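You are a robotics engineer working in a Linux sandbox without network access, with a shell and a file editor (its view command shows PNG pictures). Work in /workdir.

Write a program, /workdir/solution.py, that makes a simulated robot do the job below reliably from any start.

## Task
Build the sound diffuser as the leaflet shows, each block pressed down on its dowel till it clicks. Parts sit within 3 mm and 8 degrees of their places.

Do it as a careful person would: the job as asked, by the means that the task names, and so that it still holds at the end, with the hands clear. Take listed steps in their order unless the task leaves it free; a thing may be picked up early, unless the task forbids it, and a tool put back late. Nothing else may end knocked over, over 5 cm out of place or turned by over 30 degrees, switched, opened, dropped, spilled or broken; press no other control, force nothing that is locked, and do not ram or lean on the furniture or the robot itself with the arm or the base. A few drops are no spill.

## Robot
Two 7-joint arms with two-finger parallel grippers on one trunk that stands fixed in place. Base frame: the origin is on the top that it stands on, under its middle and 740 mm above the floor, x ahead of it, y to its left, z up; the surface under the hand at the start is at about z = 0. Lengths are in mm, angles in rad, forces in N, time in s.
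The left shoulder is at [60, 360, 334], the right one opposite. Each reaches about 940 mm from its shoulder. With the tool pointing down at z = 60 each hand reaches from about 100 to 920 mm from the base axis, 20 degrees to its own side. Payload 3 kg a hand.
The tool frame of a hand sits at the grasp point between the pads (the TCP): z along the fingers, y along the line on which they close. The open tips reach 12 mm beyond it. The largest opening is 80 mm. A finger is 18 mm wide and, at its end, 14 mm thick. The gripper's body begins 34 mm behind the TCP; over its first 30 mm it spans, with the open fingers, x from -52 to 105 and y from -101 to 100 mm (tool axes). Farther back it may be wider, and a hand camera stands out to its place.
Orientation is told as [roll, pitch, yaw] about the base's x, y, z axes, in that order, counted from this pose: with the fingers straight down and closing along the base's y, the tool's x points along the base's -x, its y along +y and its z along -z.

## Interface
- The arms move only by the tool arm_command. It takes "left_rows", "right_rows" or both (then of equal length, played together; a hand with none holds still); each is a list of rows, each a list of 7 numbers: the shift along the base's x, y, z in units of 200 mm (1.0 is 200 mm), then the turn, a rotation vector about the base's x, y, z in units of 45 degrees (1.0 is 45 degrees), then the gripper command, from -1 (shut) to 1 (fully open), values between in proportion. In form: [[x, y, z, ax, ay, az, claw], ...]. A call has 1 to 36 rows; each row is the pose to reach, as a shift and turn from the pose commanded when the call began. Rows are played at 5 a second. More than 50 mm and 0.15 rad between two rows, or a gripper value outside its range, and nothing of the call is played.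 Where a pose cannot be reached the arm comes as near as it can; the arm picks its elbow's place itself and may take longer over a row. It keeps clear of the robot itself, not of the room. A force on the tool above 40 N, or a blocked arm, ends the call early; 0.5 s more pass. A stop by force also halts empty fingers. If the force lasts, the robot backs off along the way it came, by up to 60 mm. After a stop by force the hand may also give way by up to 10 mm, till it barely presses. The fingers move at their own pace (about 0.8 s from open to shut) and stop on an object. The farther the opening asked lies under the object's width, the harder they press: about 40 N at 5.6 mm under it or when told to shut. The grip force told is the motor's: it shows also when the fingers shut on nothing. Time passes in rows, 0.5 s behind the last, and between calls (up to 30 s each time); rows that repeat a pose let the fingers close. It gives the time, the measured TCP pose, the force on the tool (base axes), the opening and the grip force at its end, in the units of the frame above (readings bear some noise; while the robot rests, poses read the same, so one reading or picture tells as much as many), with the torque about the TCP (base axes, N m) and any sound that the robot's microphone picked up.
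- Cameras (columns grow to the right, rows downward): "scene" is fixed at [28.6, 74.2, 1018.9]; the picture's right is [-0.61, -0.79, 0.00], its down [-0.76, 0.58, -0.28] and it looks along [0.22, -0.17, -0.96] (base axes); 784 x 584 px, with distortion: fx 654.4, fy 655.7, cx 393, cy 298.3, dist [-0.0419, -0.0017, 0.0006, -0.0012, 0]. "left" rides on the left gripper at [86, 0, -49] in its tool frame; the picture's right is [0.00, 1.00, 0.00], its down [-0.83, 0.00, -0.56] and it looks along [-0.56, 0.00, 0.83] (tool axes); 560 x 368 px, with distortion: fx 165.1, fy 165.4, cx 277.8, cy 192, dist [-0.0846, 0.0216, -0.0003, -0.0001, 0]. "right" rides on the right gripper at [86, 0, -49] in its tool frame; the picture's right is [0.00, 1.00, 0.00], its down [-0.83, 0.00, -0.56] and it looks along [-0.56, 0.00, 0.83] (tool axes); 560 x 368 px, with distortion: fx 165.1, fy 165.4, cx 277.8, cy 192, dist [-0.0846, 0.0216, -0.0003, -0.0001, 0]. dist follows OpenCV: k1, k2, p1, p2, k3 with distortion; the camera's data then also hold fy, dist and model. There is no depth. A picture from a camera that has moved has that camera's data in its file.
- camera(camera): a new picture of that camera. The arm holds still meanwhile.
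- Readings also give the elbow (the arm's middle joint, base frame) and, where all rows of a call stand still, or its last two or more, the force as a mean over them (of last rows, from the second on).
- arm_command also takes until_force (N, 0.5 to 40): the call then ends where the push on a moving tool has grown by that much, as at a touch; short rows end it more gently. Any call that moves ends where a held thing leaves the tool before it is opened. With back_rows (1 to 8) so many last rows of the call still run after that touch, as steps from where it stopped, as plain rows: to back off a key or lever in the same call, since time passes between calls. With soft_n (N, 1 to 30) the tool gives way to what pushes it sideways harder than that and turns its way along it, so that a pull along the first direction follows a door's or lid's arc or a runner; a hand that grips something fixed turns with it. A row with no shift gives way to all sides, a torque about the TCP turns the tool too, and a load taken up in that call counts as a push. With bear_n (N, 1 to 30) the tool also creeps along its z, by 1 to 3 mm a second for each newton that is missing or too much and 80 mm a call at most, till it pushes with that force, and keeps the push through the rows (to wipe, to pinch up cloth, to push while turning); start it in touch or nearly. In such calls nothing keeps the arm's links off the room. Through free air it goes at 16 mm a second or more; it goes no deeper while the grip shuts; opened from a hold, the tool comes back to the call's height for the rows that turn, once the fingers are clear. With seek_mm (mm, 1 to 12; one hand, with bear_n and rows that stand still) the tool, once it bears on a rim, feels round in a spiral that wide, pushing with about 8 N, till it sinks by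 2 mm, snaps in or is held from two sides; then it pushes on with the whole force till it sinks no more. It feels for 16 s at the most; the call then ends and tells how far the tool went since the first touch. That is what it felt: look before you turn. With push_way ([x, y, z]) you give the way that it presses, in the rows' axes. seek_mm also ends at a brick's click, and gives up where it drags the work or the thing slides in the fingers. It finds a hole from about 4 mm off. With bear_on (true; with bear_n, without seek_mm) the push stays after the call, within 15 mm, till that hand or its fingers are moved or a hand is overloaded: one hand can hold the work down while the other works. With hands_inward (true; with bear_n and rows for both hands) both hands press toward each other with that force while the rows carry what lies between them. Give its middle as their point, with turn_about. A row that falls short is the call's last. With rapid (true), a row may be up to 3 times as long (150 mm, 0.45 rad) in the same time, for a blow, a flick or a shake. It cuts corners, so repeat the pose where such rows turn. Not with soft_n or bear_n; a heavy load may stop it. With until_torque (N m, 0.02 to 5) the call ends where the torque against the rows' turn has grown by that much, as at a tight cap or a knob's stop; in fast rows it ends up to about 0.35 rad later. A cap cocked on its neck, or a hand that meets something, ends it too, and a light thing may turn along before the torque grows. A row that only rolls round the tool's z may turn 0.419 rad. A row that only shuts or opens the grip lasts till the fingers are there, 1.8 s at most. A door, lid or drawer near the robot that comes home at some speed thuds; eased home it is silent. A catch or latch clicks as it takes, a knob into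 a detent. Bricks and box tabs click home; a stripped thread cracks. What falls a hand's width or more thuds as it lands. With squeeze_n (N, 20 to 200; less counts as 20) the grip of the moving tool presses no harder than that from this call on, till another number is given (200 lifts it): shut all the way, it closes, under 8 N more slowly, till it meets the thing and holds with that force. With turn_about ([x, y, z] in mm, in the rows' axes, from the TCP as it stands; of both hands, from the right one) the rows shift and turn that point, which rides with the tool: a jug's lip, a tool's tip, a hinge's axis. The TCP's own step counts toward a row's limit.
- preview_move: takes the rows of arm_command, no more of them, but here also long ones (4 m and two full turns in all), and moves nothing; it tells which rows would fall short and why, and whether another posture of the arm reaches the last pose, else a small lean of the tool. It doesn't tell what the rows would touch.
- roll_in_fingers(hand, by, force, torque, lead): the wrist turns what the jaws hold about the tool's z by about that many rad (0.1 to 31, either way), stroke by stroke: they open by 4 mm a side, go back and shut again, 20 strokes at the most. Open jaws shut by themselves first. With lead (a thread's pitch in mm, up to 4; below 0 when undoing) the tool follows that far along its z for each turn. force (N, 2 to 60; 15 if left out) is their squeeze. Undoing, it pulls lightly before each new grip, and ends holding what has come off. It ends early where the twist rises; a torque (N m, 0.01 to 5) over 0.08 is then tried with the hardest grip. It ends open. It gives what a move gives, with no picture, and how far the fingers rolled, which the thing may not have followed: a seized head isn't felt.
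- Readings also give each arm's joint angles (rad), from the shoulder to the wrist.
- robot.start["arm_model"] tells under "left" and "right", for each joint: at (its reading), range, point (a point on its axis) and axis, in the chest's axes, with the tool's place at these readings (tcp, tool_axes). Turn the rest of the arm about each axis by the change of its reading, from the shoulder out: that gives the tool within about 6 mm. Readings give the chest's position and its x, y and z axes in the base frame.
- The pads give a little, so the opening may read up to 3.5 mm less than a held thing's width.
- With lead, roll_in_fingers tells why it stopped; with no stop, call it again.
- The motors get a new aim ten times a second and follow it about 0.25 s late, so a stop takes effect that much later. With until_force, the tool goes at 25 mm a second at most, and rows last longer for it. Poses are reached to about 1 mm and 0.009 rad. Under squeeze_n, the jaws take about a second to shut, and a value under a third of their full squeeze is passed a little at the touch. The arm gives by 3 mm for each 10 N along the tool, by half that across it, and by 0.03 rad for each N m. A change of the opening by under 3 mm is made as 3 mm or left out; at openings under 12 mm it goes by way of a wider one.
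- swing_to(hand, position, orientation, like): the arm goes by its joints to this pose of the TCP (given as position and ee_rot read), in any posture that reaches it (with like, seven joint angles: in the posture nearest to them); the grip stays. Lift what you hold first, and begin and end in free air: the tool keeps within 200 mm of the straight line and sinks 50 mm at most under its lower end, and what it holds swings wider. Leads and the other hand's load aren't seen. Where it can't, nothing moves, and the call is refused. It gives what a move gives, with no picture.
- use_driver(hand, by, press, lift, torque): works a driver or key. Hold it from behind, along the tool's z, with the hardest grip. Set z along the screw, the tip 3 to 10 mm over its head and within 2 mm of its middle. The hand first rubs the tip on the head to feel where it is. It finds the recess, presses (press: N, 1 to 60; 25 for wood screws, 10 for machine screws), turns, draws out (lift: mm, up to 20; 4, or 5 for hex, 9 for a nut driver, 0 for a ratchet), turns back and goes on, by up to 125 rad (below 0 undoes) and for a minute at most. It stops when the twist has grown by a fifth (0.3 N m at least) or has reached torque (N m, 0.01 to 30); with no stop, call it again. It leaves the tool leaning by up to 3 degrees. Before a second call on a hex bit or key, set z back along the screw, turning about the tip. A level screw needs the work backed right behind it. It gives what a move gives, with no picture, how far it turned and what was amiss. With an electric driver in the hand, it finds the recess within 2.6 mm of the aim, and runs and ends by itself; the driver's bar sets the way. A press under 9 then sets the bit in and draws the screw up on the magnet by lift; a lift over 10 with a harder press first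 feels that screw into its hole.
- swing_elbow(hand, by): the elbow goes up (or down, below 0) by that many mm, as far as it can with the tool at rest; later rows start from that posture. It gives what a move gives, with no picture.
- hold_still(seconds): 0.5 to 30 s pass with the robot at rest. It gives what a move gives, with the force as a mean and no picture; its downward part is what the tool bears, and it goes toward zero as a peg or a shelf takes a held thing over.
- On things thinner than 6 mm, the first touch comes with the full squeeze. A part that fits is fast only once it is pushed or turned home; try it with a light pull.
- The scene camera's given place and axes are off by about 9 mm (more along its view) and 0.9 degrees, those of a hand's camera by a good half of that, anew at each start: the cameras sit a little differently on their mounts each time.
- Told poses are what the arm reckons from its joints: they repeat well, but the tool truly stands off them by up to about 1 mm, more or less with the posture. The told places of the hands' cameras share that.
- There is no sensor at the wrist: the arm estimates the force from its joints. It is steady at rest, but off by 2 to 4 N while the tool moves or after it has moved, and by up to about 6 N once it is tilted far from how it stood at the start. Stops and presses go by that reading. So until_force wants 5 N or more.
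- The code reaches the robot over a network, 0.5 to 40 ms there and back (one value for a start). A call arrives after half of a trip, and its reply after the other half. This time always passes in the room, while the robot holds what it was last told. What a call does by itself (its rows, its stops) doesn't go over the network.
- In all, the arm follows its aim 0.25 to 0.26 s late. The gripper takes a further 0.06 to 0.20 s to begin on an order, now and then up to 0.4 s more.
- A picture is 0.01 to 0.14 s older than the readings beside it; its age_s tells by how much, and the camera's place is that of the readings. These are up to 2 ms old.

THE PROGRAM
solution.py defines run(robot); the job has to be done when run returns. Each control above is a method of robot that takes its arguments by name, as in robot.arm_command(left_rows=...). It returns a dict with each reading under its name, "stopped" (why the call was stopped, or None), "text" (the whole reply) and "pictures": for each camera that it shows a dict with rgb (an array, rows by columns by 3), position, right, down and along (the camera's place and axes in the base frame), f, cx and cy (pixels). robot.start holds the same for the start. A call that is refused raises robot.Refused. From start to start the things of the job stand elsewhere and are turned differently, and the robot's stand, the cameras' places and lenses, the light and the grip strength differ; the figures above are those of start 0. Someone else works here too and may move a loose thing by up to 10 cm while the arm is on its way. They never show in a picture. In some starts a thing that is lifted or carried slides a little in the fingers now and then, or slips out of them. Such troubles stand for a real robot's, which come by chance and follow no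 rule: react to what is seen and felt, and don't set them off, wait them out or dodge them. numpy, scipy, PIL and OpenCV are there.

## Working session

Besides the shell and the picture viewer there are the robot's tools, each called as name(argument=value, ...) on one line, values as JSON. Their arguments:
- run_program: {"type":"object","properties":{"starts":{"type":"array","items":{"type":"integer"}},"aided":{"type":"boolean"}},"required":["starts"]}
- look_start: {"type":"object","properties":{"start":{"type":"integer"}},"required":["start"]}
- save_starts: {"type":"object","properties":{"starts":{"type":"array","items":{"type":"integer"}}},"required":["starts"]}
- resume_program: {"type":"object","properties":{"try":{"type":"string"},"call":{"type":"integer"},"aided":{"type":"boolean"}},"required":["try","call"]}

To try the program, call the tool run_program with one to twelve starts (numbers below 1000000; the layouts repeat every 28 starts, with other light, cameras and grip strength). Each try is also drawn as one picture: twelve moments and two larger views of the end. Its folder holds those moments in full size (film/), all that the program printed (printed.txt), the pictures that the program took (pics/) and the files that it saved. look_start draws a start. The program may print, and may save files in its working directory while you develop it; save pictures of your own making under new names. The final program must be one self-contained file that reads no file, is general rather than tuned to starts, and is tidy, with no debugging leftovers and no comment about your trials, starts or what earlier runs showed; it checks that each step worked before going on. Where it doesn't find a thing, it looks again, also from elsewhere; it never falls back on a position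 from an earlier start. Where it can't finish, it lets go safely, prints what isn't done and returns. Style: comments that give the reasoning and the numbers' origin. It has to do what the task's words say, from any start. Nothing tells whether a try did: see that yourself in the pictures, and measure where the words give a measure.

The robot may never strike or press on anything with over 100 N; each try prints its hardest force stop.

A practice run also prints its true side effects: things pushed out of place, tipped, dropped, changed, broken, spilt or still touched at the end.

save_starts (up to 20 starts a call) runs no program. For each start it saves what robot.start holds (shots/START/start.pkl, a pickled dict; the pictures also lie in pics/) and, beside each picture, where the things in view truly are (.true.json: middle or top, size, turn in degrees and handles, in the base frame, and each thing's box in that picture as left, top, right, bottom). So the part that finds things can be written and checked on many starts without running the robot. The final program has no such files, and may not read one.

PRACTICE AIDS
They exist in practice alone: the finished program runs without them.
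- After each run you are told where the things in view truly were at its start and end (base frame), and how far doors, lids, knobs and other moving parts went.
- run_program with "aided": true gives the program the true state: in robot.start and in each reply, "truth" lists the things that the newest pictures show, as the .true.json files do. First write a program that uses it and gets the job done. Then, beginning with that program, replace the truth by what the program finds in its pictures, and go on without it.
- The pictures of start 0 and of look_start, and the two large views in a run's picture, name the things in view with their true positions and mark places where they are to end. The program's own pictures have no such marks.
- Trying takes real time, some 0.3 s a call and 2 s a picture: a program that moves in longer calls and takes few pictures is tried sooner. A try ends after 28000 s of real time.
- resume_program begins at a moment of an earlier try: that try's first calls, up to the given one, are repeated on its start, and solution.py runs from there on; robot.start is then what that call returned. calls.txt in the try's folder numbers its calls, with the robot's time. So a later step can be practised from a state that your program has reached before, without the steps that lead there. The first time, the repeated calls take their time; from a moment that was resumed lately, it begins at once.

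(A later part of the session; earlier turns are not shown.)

```bash
cd /workdir; cat src/a_geometry.py src/b_vision.py
```

```text
"""Build the sound diffuser: press every block down on its dowel, as the leaflet shows.

The hand cameras survey the bench, calibrate themselves on the backboard, read the leaflet's plan and
list the blocks. Then the blocks go on in the leaflet's steps, one move at a time. Each move is planned
anew from the list: straight onto a dowel where a hand can do that, otherwise to a free spot first (to
stand a block up, to take it better, or to get it out of the way). Whatever doesn't go as planned ends
in a new survey and a new plan.

Lengths are in mm and angles in rad, in the base frame. A pose is [x, y, z, yaw, roll, tilt].
"""
import itertools
from dataclasses import dataclass, field

import cv2
import numpy as np
from scipy import ndimage
from scipy.spatial.transform import Rotation

# The kit's dimensions. The leaflet's steps go from the lowest kind of block to the tallest, which is
# also the only order that leaves room for the fingers: the blocks stand just 1 mm apart.
HEIGHT = {'pale': 25.0, 'honey': 50.0, 'red': 75.0, 'dark': 100.0}
SIDE = 38.0
PITCH = 39.0
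BOARD_SIZE = (195.0, 220.0)
BOARD_TOP = 20.0
DOWEL_TOP = 34.0
DOWEL_RIMS = ((4.0, DOWEL_TOP - 1.2), (2.8, DOWEL_TOP))    # radius and height of the chamfer's two edges
# The board's frame has its origin in the middle and x pointing away from the label, which pushes the
# grid 7 mm off centre. Cells are counted as the leaflet draws them: row by row, from the far left.
CELLS = np.array([[7 + (1.5 - row) * PITCH, (2 - column) * PITCH, 0] for row in range(4) for column in range(5)])

DOWN = np.diag([-1.0, 1.0, -1.0])       # the tool's axes when all its angles are zero
UP = np.array([0, 0, 1.0, 0, 0, 0])     # one millimetre upward, as a change of pose
RING = np.array([[np.cos(angle), np.sin(angle), 0] for angle in np.arange(8) * np.pi / 4])
PADS = 2.9                              # the pads' middle lies this far beyond the TCP
CAMERA = np.array([86.0, 0, -49.0])     # the hand camera's place in the tool frame
CAMERA_AXIS = np.array([-0.56, 0, 0.83])    # and the way that it looks
CEILING = BOARD_TOP + HEIGHT['dark'] + 15   # hand and load travel above the tallest block on the board
BENCH = (-40, 560, -560, 590)           # x and y range that is searched: all that the arms can work on


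class Trouble(Exception):
    """A step didn't work; the program lets go safely, looks again and plans anew."""


# ---------------------------------------------------------------------------------------- geometry

def wrap(angle, period=2 * np.pi):
    return (angle + period / 2) % period - period / 2


def unit(vector):
    return vector / (np.linalg.norm(vector, axis=-1, keepdims=True) + 1e-12)


def ramp(value, none, full):
    return np.clip((value - none) / (full - none), 0, 1)


def turn(yaw, roll=0.0, tilt=0.0):
    """In this order the tilt is about the line on which the fingers close, and leaves that line alone."""
    return Rotation.from_euler('ZXY', np.stack(np.broadcast_arrays(yaw, roll, tilt), -1)).as_matrix()


def tool_axes(pose):
    return turn(*pose[..., 3:].T) @ DOWN


def grid(x0, x1, y0, y1, z, step):
    x, y = np.meshgrid(np.arange(x0, x1, step), np.arange(y0, y1, step), indexing='ij')
    return np.stack([x, y, np.full(x.shape, z)], -1).astype(float)


def spaced(waypoints, step, angle):
    """The poses along straight legs through the waypoints, without the first one."""
    poses = []
    for a, b in zip(waypoints, waypoints[1:]):
        skew = 1 + max(abs(a[4]), abs(b[4])) / 2    # with roll, the turns by yaw and by tilt partly add up
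        count = max(1, np.linalg.norm(b[:3] - a[:3]) / step, skew * np.linalg.norm(b[3:] - a[3:]) / angle)
        poses.extend(np.linspace(a, b, int(np.ceil(count)) + 1)[1:])
    return np.array(poses)


def nearest(poses, pose):
    """Which of the poses is nearest to the given one; a radian counts as 100 mm."""
    return np.linalg.norm((poses - pose) * [1, 1, 1, 100, 100, 100], axis=1).argmin()


class Box:
    """A cuboid, or a whole array of them; the columns of axes are its directions."""

    def __init__(self, centre, size, axes=np.eye(3)):
        self.centre, self.half, self.axes = np.array(centre, float), np.array(size, float) / 2, np.array(axes, float)

    def carried(self, origin, axes):
        """This box, given in a frame that has that origin and those axes."""
        return Box(origin + axes @ self.centre, 2 * self.half, axes @ self.axes)

    @property
    def bottom(self):
        return self.centre[..., 2] - (np.abs(self.axes[..., 2, :]) * self.half).sum(-1)

    @property
    def top(self):
        return 2 * self.centre[..., 2] - self.bottom

    def distance(self, points):
        local = ((points - self.centre)[..., None, :] @ self.axes)[..., 0, :]
        return np.linalg.norm(np.maximum(np.abs(local) - self.half, 0), axis=-1)

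    def gaps(self, boxes):
        """How far each of an array of boxes is from this one, by the separating axis test."""
        offset, axes = (boxes.centre - self.centre) @ self.axes, self.axes.T @ boxes.axes
        half = np.broadcast_to(boxes.half, offset.shape)
        gap = (np.abs(offset) - self.half - (np.abs(axes) * half[..., None, :]).sum(-1)).max(-1)
        close = gap < 20    # beyond that the box's own three axes tell enough
        own = axes[close].transpose(0, 2, 1)
        ways = unit(np.concatenate([own, np.cross(np.eye(3)[:, None], own[:, None]).reshape(-1, 9, 3)], 1))
        apart = np.abs(ways @ offset[close][..., None]) - np.abs(ways @ axes[close]) @ half[close][..., None]
        apart = np.where(np.abs(ways).max(-1) > 0.5, apart[..., 0] - np.abs(ways) @ self.half, -np.inf)
        gap[close] = np.maximum(gap[close], apart.max(-1))
        return gap

    def gap(self, box):
        return self.gaps(Box([box.centre], 2 * box.half, [box.axes]))[0]

    def hides(self, eye, points, grow=-0.3):
        """Which points lie behind the box; it is shrunk a little so that its own near edges show."""
        start, ray = (eye - self.centre) @ self.axes, (points - eye) @ self.axes + 1e-9
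        a, b = (-self.half - grow - start) / ray, (self.half + grow - start) / ray
        enter, leave = np.minimum(a, b).max(-1), np.maximum(a, b).min(-1)
        return (enter < leave) & (enter < 1) & (leave > 0)

    def edges(self, step=4.0):
        """Points along the edges, and the edges' directions there."""
        points, ways = [], []
        for k in np.flatnonzero(self.half):
            along = np.linspace(-1, 1, max(2, int(2 * self.half[k] / step)) + 2)[1:-1]
            for a, b in itertools.product(*[(1, -1) if self.half[(k + n) % 3] else (0,) for n in (1, 2)]):
                local = np.roll(np.stack(np.broadcast_arrays(along, a, b), 1), k, 1)
                points.append(self.centre + (local * self.half) @ self.axes.T)
                ways.append(np.tile(self.axes[:, k], (len(along), 1)))
        return np.vstack(points), np.vstack(ways)


class Block(Box):
    """Its z axis runs from the end with the hole to the top."""

    def __init__(self, kind, centre, axes, score=0.0, sure=0.0):
        super().__init__(centre, [SIDE, SIDE, HEIGHT[kind]], axes)
        self.kind = kind
        self.score = score  # how well the pictures bear it out, 0 to 1
        self.sure = sure    # the evidence that the hole is at the end where the axes put it; 1 is one clear look

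    def carried(self, origin, axes):
        return Block(self.kind, origin + axes @ self.centre, axes @ self.axes, self.score, self.sure)

    def held_at(self, pose):
        """The block in the frame of a tool at that pose."""
        axes = tool_axes(pose).T
        return self.carried(-axes @ pose[:3], axes)

    def lid(self):
        """The face that is uppermost."""
        k = np.abs(self.axes[2]).argmax()
        centre = self.centre + self.axes[:, k] * np.sign(self.axes[2, k]) * self.half[k]
        return Box(centre, 2 * self.half * (np.arange(3) != k), self.axes)

    @property
    def level(self):
        return np.abs(self.axes[2]).max() > np.cos(0.02)

    def levelled(self):
        """The block turned by the least angle that makes its uppermost face level."""
        k = np.abs(self.axes[2]).argmax()
        spin = Rotation.align_vectors([UP[:3]], [self.axes[:, k] * np.sign(self.axes[2, k])])[0]
        return Block(self.kind, self.centre, spin.as_matrix() @ self.axes)


def gripper(opening):
    """The fingers' tips and roots, and the gripper's body, in the tool frame (the hand's outline)."""
    fingers = [box for side in (1, -1) for box in (Box([0, side * (opening / 2 + 7), 0], [18, 14, 24]),
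                                                   Box([0, side * (opening / 2 + 15), -23], [22, 26, 22]))]
    return fingers + [Box([0, 0, -69], [45, 200, 69])]


# What else rides on the tool: the wide back of the body, the camera's bracket, stick and housing, the wrist.
FITTINGS = [Box([0, 0, -90], [64, 190, 24]), Box([-26, 0, -60], [54, 36, 30]), Box([50, 0, -75], [50, 30, 28]),
            Box([88, 0, -66], [36, 34, 34]), Box([0, 0, -180], [100, 100, 160])]
OPEN_HAND = gripper(80) + FITTINGS


def placed(parts, poses):
    """The parts of a hand at each of the poses, as one array of boxes (poses by parts)."""
    axes = tool_axes(poses)
    centres = poses[:, None, :3] + np.array([p.centre for p in parts]) @ axes.transpose(0, 2, 1)
    return Box(centres, [2 * p.half for p in parts], axes[:, None] @ np.array([p.axes for p in parts]))


# ---------------------------------------------------------------------------------------- pictures

def lookup(image, uv):
    """The image's values at any array of pixel places (OpenCV wants them in rows of limited length)."""
    flat = uv.reshape(-1, 2).astype(np.float32)
    rows = np.resize(flat, (len(flat) // 512 + 1, 512, 2))
    values = cv2.remap(image, rows, None, cv2.INTER_LINEAR, borderMode=cv2.BORDER_REPLICATE)
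    return values.reshape((-1,) + image.shape[2:])[:len(flat)].reshape(uv.shape[:-1] + image.shape[2:])


@dataclass
class Calibration:
    """What a hand camera learns from the backboard: how it sits on its mount, and its colour cast."""
    mount: np.ndarray = field(default_factory=lambda: np.zeros(6))
    board_colour: np.ndarray = None


class View:
    """One picture of a hand camera."""

    def __init__(self, picture, calibration, hand):
        self.rgb = cv2.GaussianBlur(picture['rgb'].astype(np.float32), (0, 0), 0.6)
        self.told_eye = np.array(picture['position'], float)
        self.told_axes = np.array([picture['right'], picture['down'], picture['along']], float).T
        self.focus = np.array([picture['f'], picture.get('fy', picture['f'])])
        self.middle = np.array([picture['cx'], picture['cy']])
        self.dist = np.array(picture.get('dist', [0] * 5), float)
        self.calibration, self.hand = calibration, hand
        # Edge strength with the edge's direction doubled, so that its sign doesn't matter. It counts
        # relative to the brightness and levels off at 8 % a pixel: edges in shadow weigh as much.
        gx, gy = (cv2.Sobel(self.rgb, -1, *order, scale=1 / 8) / (self.rgb.mean(2, keepdims=True) + 25)
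                  for order in ((1, 0), (0, 1)))
        xx, yy, xy = (gx * gx).sum(2), (gy * gy).sum(2), (gx * gy).sum(2)
        self.edge_map = cv2.GaussianBlur(np.dstack([xx - yy, 2 * xy]) / (xx + yy + 0.08 ** 2)[..., None], (0, 0), 1.0)

    @property
    def eye(self):
        return self.told_eye + self.told_axes @ self.calibration.mount[:3]

    @property
    def axes(self):
        return self.told_axes @ cv2.Rodrigues(self.calibration.mount[3:])[0]

    def project(self, points):
        local = (points - self.eye) @ self.axes
        x, y = (np.clip(local[..., k] / np.maximum(local[..., 2], 1e-3), -9, 9) for k in (0, 1))
        k1, k2, p1, p2, k3 = self.dist
        r2 = x * x + y * y
        gain = 1 + r2 * (k1 + r2 * (k2 + r2 * k3))
        bent = [x * gain + 2 * p1 * x * y + p2 * (r2 + 2 * x * x), y * gain + p1 * (r2 + 2 * y * y) + 2 * p2 * x * y]
        return np.stack(bent, -1) * self.focus + self.middle

    def rays(self, uv):
        xy = cv2.undistortPointsIter(((uv - self.middle) / self.focus)[:, None], np.eye(3), self.dist, None, None,
                                     (cv2.TERM_CRITERIA_COUNT, 30, 0))[:, 0]
        return unit(np.c_[xy, np.ones(len(xy))] @ self.axes.T)

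    def sees(self, points, boxes=(), grow=-0.3):
        uv = self.project(points)
        seen = np.asarray(((uv > 3) & (uv < np.array(self.rgb.shape[1::-1]) - 4)).all(-1))
        inside, eye = points[seen], self.eye
        hidden = [box.hides(eye, inside, 2.0) for box in self.hand] + [box.hides(eye, inside, grow) for box in boxes]
        seen[seen.copy()] = ~np.any(hidden, 0)
        return seen

    def colour(self, points):
        return lookup(self.rgb, self.project(points))

    def steepness(self, points):
        """A weight for what the view tells about level faces: high where it looks straight down on them."""
        return np.clip(unit(self.eye - points)[..., 2], 0, 1) ** 4

    def support(self, points, ways):
        """From -1 to 1: whether the picture has an edge at each point that runs the given way."""
        uv = self.project(points)
        u, v = np.moveaxis(unit(self.project(points + ways) - uv), -1, 0)
        edge = lookup(self.edge_map, uv)
        return edge[..., 0] * (v * v - u * u) - edge[..., 1] * 2 * u * v

    def trace(self, points, ways, reach):
        """The nearest clear edge within reach (pixels) across each expected one: normal, place, strength."""
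        uv = self.project(points)
        along = unit(self.project(points + ways) - uv)
        across = along[:, ::-1] * [1, -1]
        steps = np.arange(-reach - 1, reach + 1.01, 0.5)
        line = uv[:, None] + across[:, None] * steps[:, None]
        profile = sum(lookup(self.rgb, line + k * along[:, None]) for k in (-1, 0, 1)) / 3
        slope = np.linalg.norm(profile[:, 2:] - profile[:, :-2], axis=-1)
        before, here, after = slope[:, :-2], slope[:, 1:-1], slope[:, 2:]
        contrast = here / (profile[:, 2:-2].mean(-1) + 25)
        strength = contrast ** 2 / (contrast ** 2 + 0.08 ** 2) * ((here >= before) & (here > after))
        best = np.arange(len(uv)), (strength * np.exp(-(steps[2:-2] / reach) ** 2)).argmax(1)
        # A parabola through the three slopes gives the peak to a fraction of a pixel.
        peak = 0.5 * (after[best] - before[best]) / (2 * here[best] - before[best] - after[best] + 1e-6)
        return across, (uv * across).sum(1) + steps[2:-2][best[1]] + 0.5 * np.clip(peak, -0.5, 0.5), strength[best]


def fit(views, model, start, spread, reaches=(3, 2, 1.5)):
    """Fit a model's edges to the pictures; model(numbers) gives points, directions and what may hide them.

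    The numbers are held to their start within the spread, so one that the pictures don't show stays put.
    Returns the numbers and the share of the visible edges that the pictures bear out.
    """
    start, spread = np.array(start, float), np.array(spread, float)
< truncated lines 304-522 >
...others).all():
            light = view.colour(points).sum(1) + 15
            contrast = 1 - light[:8].mean() / np.median(light[8:])
            pixels = facing * (view.focus[0] * 4 / distance) ** 2
            block.sure -= end * min(1, pixels / 5) * np.clip((contrast - 0.1) / 0.06, -1, 2)
    if block.sure < 0:
        block.axes, block.sure = block.axes * [1, -1, -1], -block.sure


def flat_spots(views, blocks, solids, corners):
    """Places to put a block down: no edge shows around them, and they lie amid things that stand on the bench."""
    plane = grid(*BENCH, 2, 4.0)
    weights = [view.sees(plane, solids, 4.0) * view.steepness(plane) for view in views]
    edges = sum(weight * np.linalg.norm(lookup(view.edge_map, view.project(plane)), axis=-1)
                for view, weight in zip(views, weights))
    # Under a block it is flat, as the block stands there; and the edge of its shadow doesn't count.
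    under = np.any([np.zeros(edges.shape)] + [block.distance(plane) < 13 for block in blocks if block.bottom < 7], 0)
    flat = under | (sum(weights) > 0.1) & (edges < 0.18 * sum(weights))
    flat &= ((plane[..., :2] > corners.min(0) - 35) & (plane[..., :2] < corners.max(0) + 35)).all(-1)
    room = 4 * cv2.distanceTransform(np.uint8(flat), cv2.DIST_L2, 5)
    return plane[::3, ::3][room[::3, ::3] > 31]     # half a block's diagonal is 27 mm


# ---------------------------------------------------------------------------------------- backboard

class Board:
    def __init__(self, place):
        self.place = np.array(place, float)     # x, y, yaw
        self.design = []                        # the kind of block for each cell, None where it stays empty
        self.seated = set()

    def carried(self, box, place=None):
        x, y, yaw = self.place if place is None else place
        return box.carried([x, y, 0], turn(yaw))

    def block(self, cell, place=None):
        kind = self.design[cell]
        return self.carried(Block(kind, CELLS[cell] + [0, 0, BOARD_TOP + HEIGHT[kind] / 2], np.eye(3)), place)

    def blocks(self, place=None):
        return [self.block(cell, place) for cell in self.seated]

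    def slab(self, top=BOARD_TOP):
        return self.carried(Box([0, 0, top / 2], [*BOARD_SIZE, top]))

    def dowels(self):
        """The bare dowels, as boxes so slim that a hand which keeps its margin from them just passes the real ones."""
        return [self.carried(Box(CELLS[cell] + [0, 0, 14], [4, 4, 28])) for kind in HEIGHT for cell in self.open_cells(kind)]

    def threaded(self, block):
        """The open cell on whose dowel the block sits, if there is one."""
        return next((cell for cell in self.open_cells(block.kind)
                     if block.axes[2, 2] > 0.99 and np.linalg.norm(block.centre - self.block(cell).centre) < 7), None)

    def open_cells(self, kind):
        return [cell for cell, wanted in enumerate(self.design) if wanted == kind and cell not in self.seated]

    def rims(self, cell):
        """For each height of the blocks beside the cell, tallest first: that height and the way away from them."""
        ways = {}
        for other in self.seated:
            away = turn(self.place[2]) @ (CELLS[cell] - CELLS[other]) / PITCH
            if np.linalg.norm(away) < 1.5:
                height = HEIGHT[self.design[other]]
                ways[height] = ways.get(height, 0) + away[:2] * (np.linalg.norm(away) < 1.1)    # corners don't count
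        return sorted(ways.items(), reverse=True)

    def model(self, others):
        """The board's edges for fit: its outline, the label, the dowels' tops and the seated blocks."""
        dowels = CELLS[[cell for cell in range(len(CELLS)) if not self.design or self.design[cell]]]
        edges = [Box([0, 0, BOARD_TOP], [*BOARD_SIZE, 0]).edges(7),
                 Box([-85.5, 0, BOARD_TOP + 0.3], [15.5, 102, 0]).edges(5),
                 *[(dowel + [0, 0, z] + radius * RING, np.roll(RING, -2, 0))
                   for dowel in dowels for radius, z in DOWEL_RIMS],
                 *[block.lid().edges(6) for block in self.blocks([0, 0, 0])]]
        points, ways = (np.vstack(part) for part in zip(*edges))

        def at(numbers):
            x, y, yaw, lift, roll, tilt = np.r_[numbers, 0, 0, 0][:6]
            axes = turn(yaw, roll, tilt)
            moved = (points - [0, 0, DOWEL_TOP]) @ axes.T + [x, y, DOWEL_TOP + lift]
            return moved, ways @ axes.T, [block.carried([0, 0, lift], np.eye(3)) for block in self.blocks(numbers[:3])] + others
        return at

    def search(self, views, model, reach, count):
        """The board's place and its agreement, fitted from the best few guesses within reach of the last place."""
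        points, ways, boxes = model(self.place)
        middle, shown = np.array([*self.place[:2], 0]), [np.flatnonzero(view.sees(points, boxes)) for view in views]
        shown = [k[::1 + len(k) * len(views) // 150] for k in shown]
        shifts = grid(-reach, reach + 1, -reach, reach + 1, 0, 2.5).reshape(-1, 3)
        spins = np.arange(-(reach // 5), reach // 5 + 1) * 0.025
        support = np.array([sum(view.support(middle + shifts[:, None] + (points[k] - middle) @ axes.T,
                                             ways[k] @ axes.T).sum(-1) for view, k in zip(views, shown))
                            for axes in turn(spins)])
        guesses, left = [self.place], support.max(0)
        for _ in range(count):
            best = left.argmax()
            guesses.append(self.place + [*shifts[best, :2], spins[support[:, best].argmax()]])
            left[np.linalg.norm(shifts - shifts[best], axis=1) < 6] = -np.inf
        # The board lies flat, but the arm's own errors make it seem to stand a little higher or to lean.
        fits = [fit(views, model, [*guess, 0, 0, 0], (2, 2, 0.02, 0.7, 0.003, 0.003)) for guess in guesses]
        numbers, agreement = max(fits, key=lambda fitted: fitted[1])
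        return numbers[:3], agreement

    def follow(self, views, others):
        """Measure the board's place anew: it is loose and slides when pushed. Returns whether it was seen."""
        model = self.model(others)
        place, agreement = self.search(views, model, 15, 2)
        if agreement < 0.5:     # a grid that is off by whole cells agrees nearly so well; it may have been moved
            far, far_agreement = self.search(views, model, 105, 12)
            if far_agreement > max(agreement + 0.08, 0.42):
                place, agreement = far, far_agreement
        if agreement > 0.3:
            self.place = place
        return agreement > 0.3


def find_dowels(view):
    """The board's place from one view, by the grid of warm dots on its grey face; also how many dots agree."""
    step, rim = 2.0, 52
    plane = grid(*BENCH, DOWEL_TOP - 2, step)
    colour = view.colour(plane) + 8
    warm = cv2.GaussianBlur(np.log(colour[..., 0] / colour[..., 2]), (0, 0), 1.0)
    around = cv2.dilate(warm, cv2.circle(np.zeros((15, 15), np.uint8), (7, 7), 7, 1))
    dots = np.float32(ramp(warm - around, 0, 0.12) * view.sees(plane))
    dots = np.pad(cv2.GaussianBlur(cv2.dilate(dots, np.ones((3, 3))), (0, 0), 1.0), rim)
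    best = (0, None)
    for yaw in np.radians(np.arange(-90, 90, 2)):
        offsets = np.round((CELLS @ turn(yaw).T)[:, :2] / step).astype(int) + rim
        count = sum(dots[i:i + plane.shape[0], j:j + plane.shape[1]] for i, j in offsets)
        if count.max() > best[0]:
            best = count.max(), np.r_[plane[np.unravel_index(count.argmax(), count.shape)][:2], yaw]
    return best


def calibrate(views, place):
    """Fit the camera's mount and the board's place together, from views that see the board from all sides."""
    calibration = views[0].calibration
    calibration.mount = np.zeros(6)
    # First guess: a camera that sits off its told place sees the board off by as much, whichever way it faces.
    grids = [find_dowels(view) for view in views]
    enough = max(10, 0.85 * max(count for count, _ in grids))   # a part of the grid fits at several places
    sightings = [(view, found) for view, (count, found) in zip(views, grids)
                 if count > enough and np.linalg.norm(found[:2] - place[:2]) < 30]
    if len(sightings) < 3:
        return None
    slopes = np.vstack([np.c_[np.eye(2), -view.told_axes[:2]] for view, _ in sightings])
    seen = np.concatenate([found[:2] for _, found in sightings])
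    x, y, *shift = np.linalg.solve(slopes.T @ slopes + np.diag([0, 0, 0.02, 0.02, 0.02]), slopes.T @ seen)
    outline = Board(place).model([])

    def model(numbers):
        calibration.mount = numbers[3:]
        return outline(numbers[:3])

    def best(guesses, reaches):
        spread = [5, 5, 0.03, 7, 7, 7, 0.01, 0.01, 0.01]
        return max((fit(views, model, guess, spread, reaches) for guess in guesses), key=lambda fitted: fitted[1])

    numbers = np.r_[x, y, place[2], shift, 0, 0, 0]
    for _ in range(3):
        # The dowels look the same from both ends; the label and the rim beside it tell the ends apart.
        other_end = numbers + np.r_[2 * CELLS.mean(0)[0] * turn(numbers[2])[:2, 0], np.pi, np.zeros(6)]
        numbers, _ = best([numbers, other_end], (4, 3, 2, 1.5))
        # A camera that is turned looks much like one that is shifted, and a fit can stick between the two. So it
        # starts again from several turns, each with the shift that makes up for it at a distance of 270 mm.
        turns = grid(-0.01, 0.011, -0.01, 0.011, 0, 0.01).reshape(-1, 3) - numbers[6:]
        numbers, agreement = best([numbers + np.r_[0, 0, 0, np.cross([0, 0, 270], by), by]
                                   for by in [np.zeros(3), *turns]], (2, 2, 1.5, 1.5))
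    numbers[2] = wrap(numbers[2])
    calibration.mount = numbers[3:]
    bare = (CELLS[[0, 1, 2, 3, 5, 6, 7, 8, 10, 11, 12, 13]] + [-PITCH / 2, -PITCH / 2, BOARD_TOP]) @ turn(numbers[2]).T
    calibration.board_colour = np.median(views[0].colour(bare + [*numbers[:2], 0]), 0)
    return numbers[:3] if agreement > 0.33 else None


# ---------------------------------------------------------------------------------------- leaflet

# The printed plan's colours relative to the paper: log(red / green), log(green / blue), log(green).
INKS = {'pale': (0.14, 0.33, -0.5), 'honey': (0.48, 0.61, -0.9), 'red': (0.75, 0.01, -1.5),
        'dark': (0.06, 0.01, -1.5), None: (-0.1, -0.04, -0.9)}


def triangulate(views):
    """Points in space from the features that two views share; most of them are the leaflet's print."""
    sift, marks, points = cv2.SIFT_create(contrastThreshold=0.02), [], [np.zeros((0, 3))]
    for view in views:
        keys, looks = sift.detectAndCompute(np.uint8(255 * np.sqrt(view.rgb.mean(2) / 255)), None)
        if len(keys) > 1:
            marks.append((view.eye, view.rays(np.array([key.pt for key in keys])), looks))
    for (eye, rays, looks), (eye2, rays2, looks2) in itertools.combinations(marks, 2):
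        matches = [a for a, b in cv2.BFMatcher().knnMatch(looks, looks2, k=2) if a.distance < 0.8 * b.distance]
        a, b = rays[[m.queryIdx for m in matches]], rays2[[m.trainIdx for m in matches]]
        normal = np.cross(a, b)
        size = np.linalg.norm(normal, axis=1) + 1e-9
        length = (np.cross(eye2 - eye, b) * normal).sum(1) / size ** 2
        meet = (np.abs(normal @ (eye2 - eye)) / size < 2) & (size > 0.15) & (length > 0)
        points.append(eye + a[meet] * length[meet, None])
    return np.vstack(points)


def find_sheet(views):
    """The steep plane with the most features on it: a point at its foot, and its axes (right, up, front)."""
    points = triangulate(views)
    points = points[(points[:, 2] > 20) & (points[:, 2] < 400) & (points[:, 0] > 200) & (points[:, 0] < 900)]
    if len(points) < 30:
        return None
    trios = points[np.random.default_rng(0).integers(len(points), size=(800, 3))]
    normals = unit(np.cross(trios[:, 1] - trios[:, 0], trios[:, 2] - trios[:, 0]))
    near = (np.abs(((points - trios[:, :1]) * normals[:, None]).sum(-1)) < 3) & (np.abs(normals[:, :1]) > 0.5)
    on = points[near[near.sum(1).argmax()]]
    if len(on) < 25:
        return None
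    front = np.linalg.svd(on - on.mean(0), full_matrices=False)[2][2]
    front *= -np.sign(front[0])
    right = unit(np.cross([0, 0, 1], front))
    up = np.cross(front, right)
    return on.mean(0) - up * on.mean(0)[2] / up[2], np.array([right, up, front]).T


def read_leaflet(views):
    """The plan in the leaflet's panel "from above" as a list of kinds, and the sheet as a box; or None."""
    sheet = find_sheet(views)
    if sheet is None:
        return None
    foot, axes = sheet
    flat = grid(-300, 0, -420, 420, 0, 1.0)     # an A3 sheet, wherever on it the features were
    points = foot + flat[..., 1:2] * axes[:, 0] - flat[..., :1] * axes[:, 1]
    # Each view counts by the square of the pixels that it has for a square millimetre of the sheet.
    weights = [view.sees(points) * ((view.eye - foot) @ axes[:, 2] / np.linalg.norm(points - view.eye, axis=-1) ** 3) ** 2
               for view in views]
    image = sum(w[..., None] * view.colour(points) for view, w in zip(views, weights)) / (sum(weights)[..., None] + 1e-20)
    image = np.float32(np.log(image + 3))
    mean = cv2.blur(image, (13, 13))
    rough = np.sqrt(np.maximum(cv2.blur(image * image, (13, 13)) - mean * mean, 0).sum(2))
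    neighbours = [(a, b) for a, b in itertools.combinations(range(len(CELLS)), 2)
                  if np.linalg.norm(CELLS[a] - CELLS[b]) < PITCH + 1]
    best = (0,)
    for pitch in np.arange(18, 24, 0.5):    # the panel is where even squares differ from their neighbours
        height, width = image.shape[0] - int(3 * pitch) - 1, image.shape[1] - int(4 * pitch) - 1
        cuts = [np.s_[round(row * pitch):, round(column * pitch):] for row in range(4) for column in range(5)]
        inks, roughs = ([layer[cut][:height:2, :width:2] for cut in cuts] for layer in (mean, rough))
        score = np.mean([np.minimum(np.linalg.norm(inks[a] - inks[b], axis=2), 0.5) / (roughs[a] + roughs[b] + 0.1)
                         for a, b in neighbours], 0)
        i, j = np.unravel_index(score.argmax(), score.shape)
        if score[i, j] > best[0]:
            best = score[i, j], 2 * i, 2 * j, pitch, np.array([ink[i, j] for ink in inks])
    _, i, j, pitch, colours = best
    colours -= np.percentile(mean[max(i - 40, 0):i + 100, max(j - 40, 0):j + 120], 90, axis=(0, 1))
    tones = np.c_[colours[:, 0] - colours[:, 1], colours[:, 1] - colours[:, 2], colours[:, 1]]
    misses = np.linalg.norm((tones[:, None] - np.array(list(INKS.values()))) * [1, 1, 0.15], axis=-1)
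    if misses.min(1).max() > 0.2:
        return None
    # The panel's middle is printed 125 mm right of the sheet's middle.
    centre = foot + (j + 2 * pitch - 420 - 125) * axes[:, 0] + 150 * axes[:, 1] - 10 * axes[:, 2]
    return [list(INKS)[k] for k in misses.argmin(1)], Box(centre, [440, 310, 30], axes)
```

```bash
cd /workdir; sed -n 100,330p src/b_vision.py
```

```text
    The numbers are held to their start within the spread, so one that the pictures don't show stays put.
    Returns the numbers and the share of the visible edges that the pictures bear out.
    """
    start, spread = np.array(start, float), np.array(spread, float)
    x = np.zeros(len(start))
    for reach in reaches:
        points, ways, boxes = model(start + x * spread)
        shown = [view.sees(points, boxes) for view in views]
        traces = [view.trace(points[k], ways[k], reach) for view, k in zip(views, shown)]
        strength = np.concatenate([t[2] for t in traces])

        def misses(at):
            moved = model(start + at * spread)[0]
            return np.concatenate([(v.project(moved[k]) * t[0]).sum(1) - t[1] for v, k, t in zip(views, shown, traces)])

        miss = misses(x)
        slopes = np.stack([(misses(x + nudge) - miss) / 1e-3 for nudge in 1e-3 * np.eye(len(x))], 1)
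        step = np.zeros(len(x))
        for scale in reach * np.array([0.8, 0.5, 0.35, 0.25, 0.25]):    # stray edges count less and less
            weighted = slopes.T * strength / (1 + ((miss + slopes @ step) / scale) ** 2) ** 2
            step = np.linalg.solve(weighted @ slopes + np.eye(len(x)), -weighted @ miss - x)
        x += step
    agreement = strength * np.exp(-0.5 * (misses(x) / 0.6) ** 2)
    return start + x * spread, agreement.sum() / max(len(agreement), 20)


# ---------------------------------------------------------------------------------------- blocks

def likeness(view, points, kind):
    """From 0 to 1: whether the view shows that kind of wood at the points.

    Ratios between the channels, taken relative to the grey backboard, hardly change with light or shade.
    """
    tone = (view.colour(points) + 3) / view.calibration.board_colour
    red, yellow = np.log(tone[..., 0] / tone[..., 1]), np.log(tone[..., 1] / tone[..., 2])
    if kind == 'pale':
        return ramp(red, 0.12, 0.18) * ramp(red, 0.44, 0.36) * ramp(yellow, 0.19, 0.26)
    if kind == 'honey':
        return ramp(red, 0.32, 0.4) * ramp(red, 0.9, 0.75) * ramp(yellow, 0.24, 0.34)
    if kind == 'red':
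        return ramp(red, 0.32, 0.45) * ramp(yellow - 0.15 * red, 0.22, 0.12)
    light = tone[..., 1] - 0.25 * view.steepness(points)    # seen from straight above, the varnish mirrors the lamps
    return ramp(red, -0.05, 0.08) * ramp(red, 0.55, 0.35) * ramp(yellow, 0.4, 0.2) * ramp(light, 0.8, 0.6)


def wood(block, views, others):
    """The share of the block's uppermost face that shows its kind of wood."""
    lid = block.lid()
    skin = np.array(list(itertools.product(*[np.linspace(4 - h, h - 4, 5) if h else [0] for h in lid.half])))
    skin = lid.centre + skin @ lid.axes.T
    shades = np.concatenate([likeness(view, skin[view.sees(skin, others)], block.kind) for view in views])
    return shades.sum() / max(len(shades), 1)


def refine(block, views, others, spread, frame=np.eye(3), reaches=(3, 2, 1.5)):
    """The block fitted to the pictures; spread is how far it may shift along and turn about the frame's axes."""
    points, ways = Box([0, 0, 0], 2 * block.half, block.axes).edges()

    def moved(numbers):
        return block.centre + frame @ numbers[:3], cv2.Rodrigues(frame @ numbers[3:])[0]

    def model(numbers):
        centre, spin = moved(numbers)
        return centre + points @ spin.T, ways @ spin.T, [Box(centre, 2 * block.half, spin @ block.axes), *others]

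    numbers, agreement = fit(views, model, np.zeros(6), spread, reaches)
    centre, spin = moved(numbers)
    return Block(block.kind, centre, spin @ block.axes, agreement, block.sure)


def scan(block, views, others, shifts, spins):
    """The block moved by that one of the shifts and spins (rotation vectors) that suits the pictures best."""
    points, ways = block.edges(7)
    spins = Rotation.from_rotvec(spins).as_matrix()
    turned = spins.transpose(0, 2, 1)[:, None]
    total = np.zeros((len(spins), len(shifts)))
    for view in views:
        shown = view.sees(points, [block, *others])
        moved = block.centre + shifts[:, None] + (points[shown] - block.centre) @ turned
        total += view.support(moved, ways[shown] @ turned).sum(-1)
    spin, shift = np.unravel_index(total.argmax(), total.shape)
    return Block(block.kind, block.centre + shifts[shift], spins[spin] @ block.axes, sure=block.sure)


def confirmed(block, views, others, lean=1e-3):
    """A resting block, fitted and scored by both its edges and its colour."""
    block = refine(block, views, others, (5, 5, 2, lean, lean, 0.15))
    block.score *= wood(block, views, others)
    return block


def showing(block, views, others):
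    """Up to four views that show enough of the block's uppermost face, those from straight above first."""
    outline = block.lid().edges()[0]
    views = [view for view in views if view.sees(outline, others).mean() > 0.35]
    return sorted(views, key=lambda view: -view.steepness(block.centre))[:4]


def follow(block, views, others):
    """A resting block in new pictures: where it was, unless it fits clearly better nearby; None if it is gone."""
    views = showing(block, views, others)
    if not views:
        return block
    shifts, spins = grid(-14, 15, -14, 15, 0, 2.0).reshape(-1, 3), np.outer(np.arange(-4, 5) * 0.08, [0, 0, 1])
    spread = (3, 3, 1.5, 1e-3, 1e-3, 0.1)
    stayed, moved = (refine(b, views, others, spread) for b in (block, scan(block, views, others, shifts, spins)))
    found = moved if moved.score > max(stayed.score + 0.1, 0.45) else stayed
    # In the hand's shadow the edges may be faint; then the colour has to tell.
    return found if found.score > 0.35 or found.score > 0.2 and wood(found, views, others) > 0.5 else None


def follow_held(block, view, pose):
    """A held block in a new picture: as it was, unless it fits clearly better slid down or swivelled on the pads."""
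    axes = tool_axes(pose)
    closing, pads = axes[:, 1], pose[:3] + PADS * axes[:, 2]
    shifts = grid(-4.5, 5, -15, 5, 0, 1.5).reshape(-1, 3) @ [np.cross(closing, UP[:3]), UP[:3], closing]
    slides = []
    for spin in Rotation.from_rotvec(np.outer(np.arange(-3, 4) * 0.1, closing)).as_matrix():
        swivelled = block.carried(pads - spin @ pads, spin)
        guess = scan(swivelled, [view], [], shifts, np.outer([-0.033, 0, 0.033], closing))
        slides.append(refine(guess, [view], [], (2, 0.7, 2, 0.003, 0.04, 0.003), axes))
    stayed = refine(block, [view], [], (1.5, 0.7, 1.5, 0.003, 0.015, 0.003), axes)
    slid = max(slides, key=lambda slide: slide.score)
    return slid if slid.score > stayed.score + 0.08 else stayed


def candidates(views, kind, known):
    """Blocks of one kind, upright or lying, best first: patches of its colour at the height of its top."""
    found = []
    for tilt, tall in ((0, HEIGHT[kind]), (np.pi / 2, SIDE)):
        plane = grid(*BENCH, tall + 2, 4.0)     # trays are 4 mm thick, so halfway between tray and bench
        weights = np.array([view.sees(plane) * view.steepness(plane) for view in views])
        votes = np.array([likeness(view, plane, kind) for view in views])
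        # Only where the colour shows at all is it worth asking what the known blocks hide.
        likely = cv2.dilate(np.uint8((weights * votes).sum(0) > 0.2 * weights.sum(0) + 0.01), np.ones((7, 7))) > 0
        for view, weight in zip(views, weights):
            weight[likely] *= view.sees(plane[likely], known)
        vote = cv2.GaussianBlur(np.float32((weights * votes).sum(0) / (weights.sum(0) + 0.05)), (0, 0), 2.0)
        peaks = np.argwhere((vote == cv2.dilate(vote, np.ones((7, 7)))) & (vote > 0.4))
        shifts, yaws = grid(-12, 13, -12, 13, 0, 3.0).reshape(-1, 1, 3), np.arange(0, np.pi / 2 + tilt, 0.13)
        points, ways = Block(kind, [0, 0, -tall / 2], turn(0, 0, tilt)).lid().edges(7)
        turned = turn(yaws).transpose(0, 2, 1)[:, None]
        for i, j in sorted(peaks, key=lambda peak: -vote[tuple(peak)])[:30]:
            best = [views[k] for k in np.argsort(-weights[:, i, j])[:4] if weights[k, i, j] > 0.05]
            if not best or any(box.distance(plane[i, j] - [0, 0, 10]) == 0 for box in known):
                continue
            support = sum(view.support(plane[i, j] + shifts + points @ turned, ways @ turned) for view in best).mean(-1)
            yaw, shift = np.unravel_index(support.argmax(), support.shape)
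            if support.max() > 0.12 * len(best):
                centre = plane[i, j] + shifts[shift, 0] - [0, 0, tall / 2]
                found.append(confirmed(Block(kind, centre, turn(yaws[yaw], 0, tilt)), best, known))
    return sorted(found, key=lambda block: -block.score)


def closest(views, place, count):
    return sorted(views, key=lambda view: np.linalg.norm(view.eye - [*place[:2], 0]))[:count]


def tumbled(views, kind, known, near, reach):
    """The block that suits the pictures best within reach of a place, however it lies or leans.

    Thousands of guesses are rated by the colour that the views agree on inside them and by their edges. The
    better ones breed guesses nearby, round by round, and the last dozen are fitted.
    """
    step, count, rng = 5.0, 6000, np.random.default_rng(0)
    corner = near * [1, 1, 0] - [reach + 60, reach + 60, 10]
    space = corner + step * np.moveaxis(np.indices([int(2 * (reach + 60) / step)] * 2 + [48]), 0, -1)
    views, known = closest(views, near, 6), [box for box in known if box.distance(near) < reach + 150]
    seen = np.array([view.sees(space, known) for view in views])
    vote = sum(shown * likeness(view, space, kind) for view, shown in zip(views, seen)) / (seen.sum(0) + 0.3)
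    vote[np.any([space[..., 2] < 0] + [box.distance(space) == 0 for box in known], 0)] = -1
    shape = Block(kind, [0, 0, 0], np.eye(3))
    skin = Box([0, 0, 0], 2 * shape.half - 7).edges(14)[0]
    rim, ways = shape.edges(11)
    outward = np.sign(rim) * (np.abs(rim) > shape.half - 0.1)   # the normals of the two faces at each edge

    def cells(points):
        return tuple(np.moveaxis(np.clip(np.rint((points - corner) / step), 0, np.array(vote.shape) - 1).astype(int), -1, 0))

    def rate(centres, spins):
        turned = spins.as_matrix().transpose(0, 2, 1)
        points, along = centres[:, None] + rim @ turned, ways @ turned
        support, total, at = 0, 30, cells(points)
        for view, unhidden in zip(views, seen):
            eye = spins.apply(view.eye - centres, inverse=True)
            shown = (((eye[:, None] - rim) * outward).max(-1) > 0) & unhidden[at]
            support, total = support + (view.support(points, along) * shown).sum(1), total + shown.sum(1)
        return vote[cells(centres[:, None] + skin @ turned)].mean(1) + 1.5 * support / total

    odds = np.maximum(ndimage.gaussian_filter(np.maximum(vote, 0), 1.5), 0.01) ** 6
    odds *= (vote >= 0) & (np.linalg.norm((space - near)[..., :2], axis=-1) < reach)
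    centres = rng.choice(space.reshape(-1, 3), count, p=odds.ravel() / odds.sum())
    # Most blocks come to rest on a face or an edge, and on the bench; so most first guesses do, too.
    yaws, rolls, tilts = rng.uniform(0, 2 * np.pi, (3, count))
    sort = rng.integers(5, size=count)
    axes = turn(yaws, rolls * (sort > 2), np.choose(sort, [0, np.pi / 2, tilts, np.pi / 2, tilts]))
    centres[::2, 2] = 2 + np.abs(axes[::2, 2]) @ shape.half
    spins = Rotation.from_matrix(axes)
    best = np.argsort(-rate(centres, spins))
    for keep, spread in zip(np.geomspace(count / 6, 12, 14).astype(int), np.geomspace(5, 1, 14)):
        brood = count // keep // 2
        parents = np.repeat(best[:keep], brood)
        size = spread * rng.uniform(0.3, 1.3, (len(parents), 1))
        size[::brood] = 0
        centres = centres[parents] + size * rng.normal(size=(len(parents), 3))
        spins = Rotation.from_rotvec(size / shape.half.max() * rng.normal(size=(len(parents), 3))) * spins[parents]
        ratings = rate(centres, spins).reshape(keep, brood)
        best = (ratings.argmax(1) + brood * np.arange(keep))[np.argsort(-ratings.max(1))]
    found = []
    for centre, axes in zip(centres[best], spins[best].as_matrix()):
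        found.append(confirmed(Block(kind, centre, axes), views, known, lean=0.1))
        found.append(confirmed(found[-1].levelled(), views, known))
    return max(found, key=lambda block: block.score + 0.04 * block.level)


def find_hole(block, views, others):
    """Weigh the block's two ends, a dark middle against a plain face, and turn its axes to suit."""
    for view, end in itertools.product(views, (1, -1)):
        middle = block.centre + end * block.half[2] * block.axes[:, 2]
        points = middle + np.vstack([1.5 * RING, 10 * RING]) @ block.axes.T    # within and around the 8 mm hole
        facing, distance = end * block.axes[:, 2] @ unit(view.eye - middle), np.linalg.norm(view.eye - middle)
        shaded = end * block.axes[2, 2] > 0.5 and distance < 230    # so near, the camera's shadow looks like a hole
        if facing > 0.25 and not shaded and view.sees(points, others).all():
            light = view.colour(points).sum(1) + 15
            contrast = 1 - light[:8].mean() / np.median(light[8:])
            pixels = facing * (view.focus[0] * 4 / distance) ** 2
            block.sure -= end * min(1, pixels / 5) * np.clip((contrast - 0.1) / 0.06, -1, 2)
    if block.sure < 0:
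        block.axes, block.sure = block.axes * [1, -1, -1], -block.sure
```

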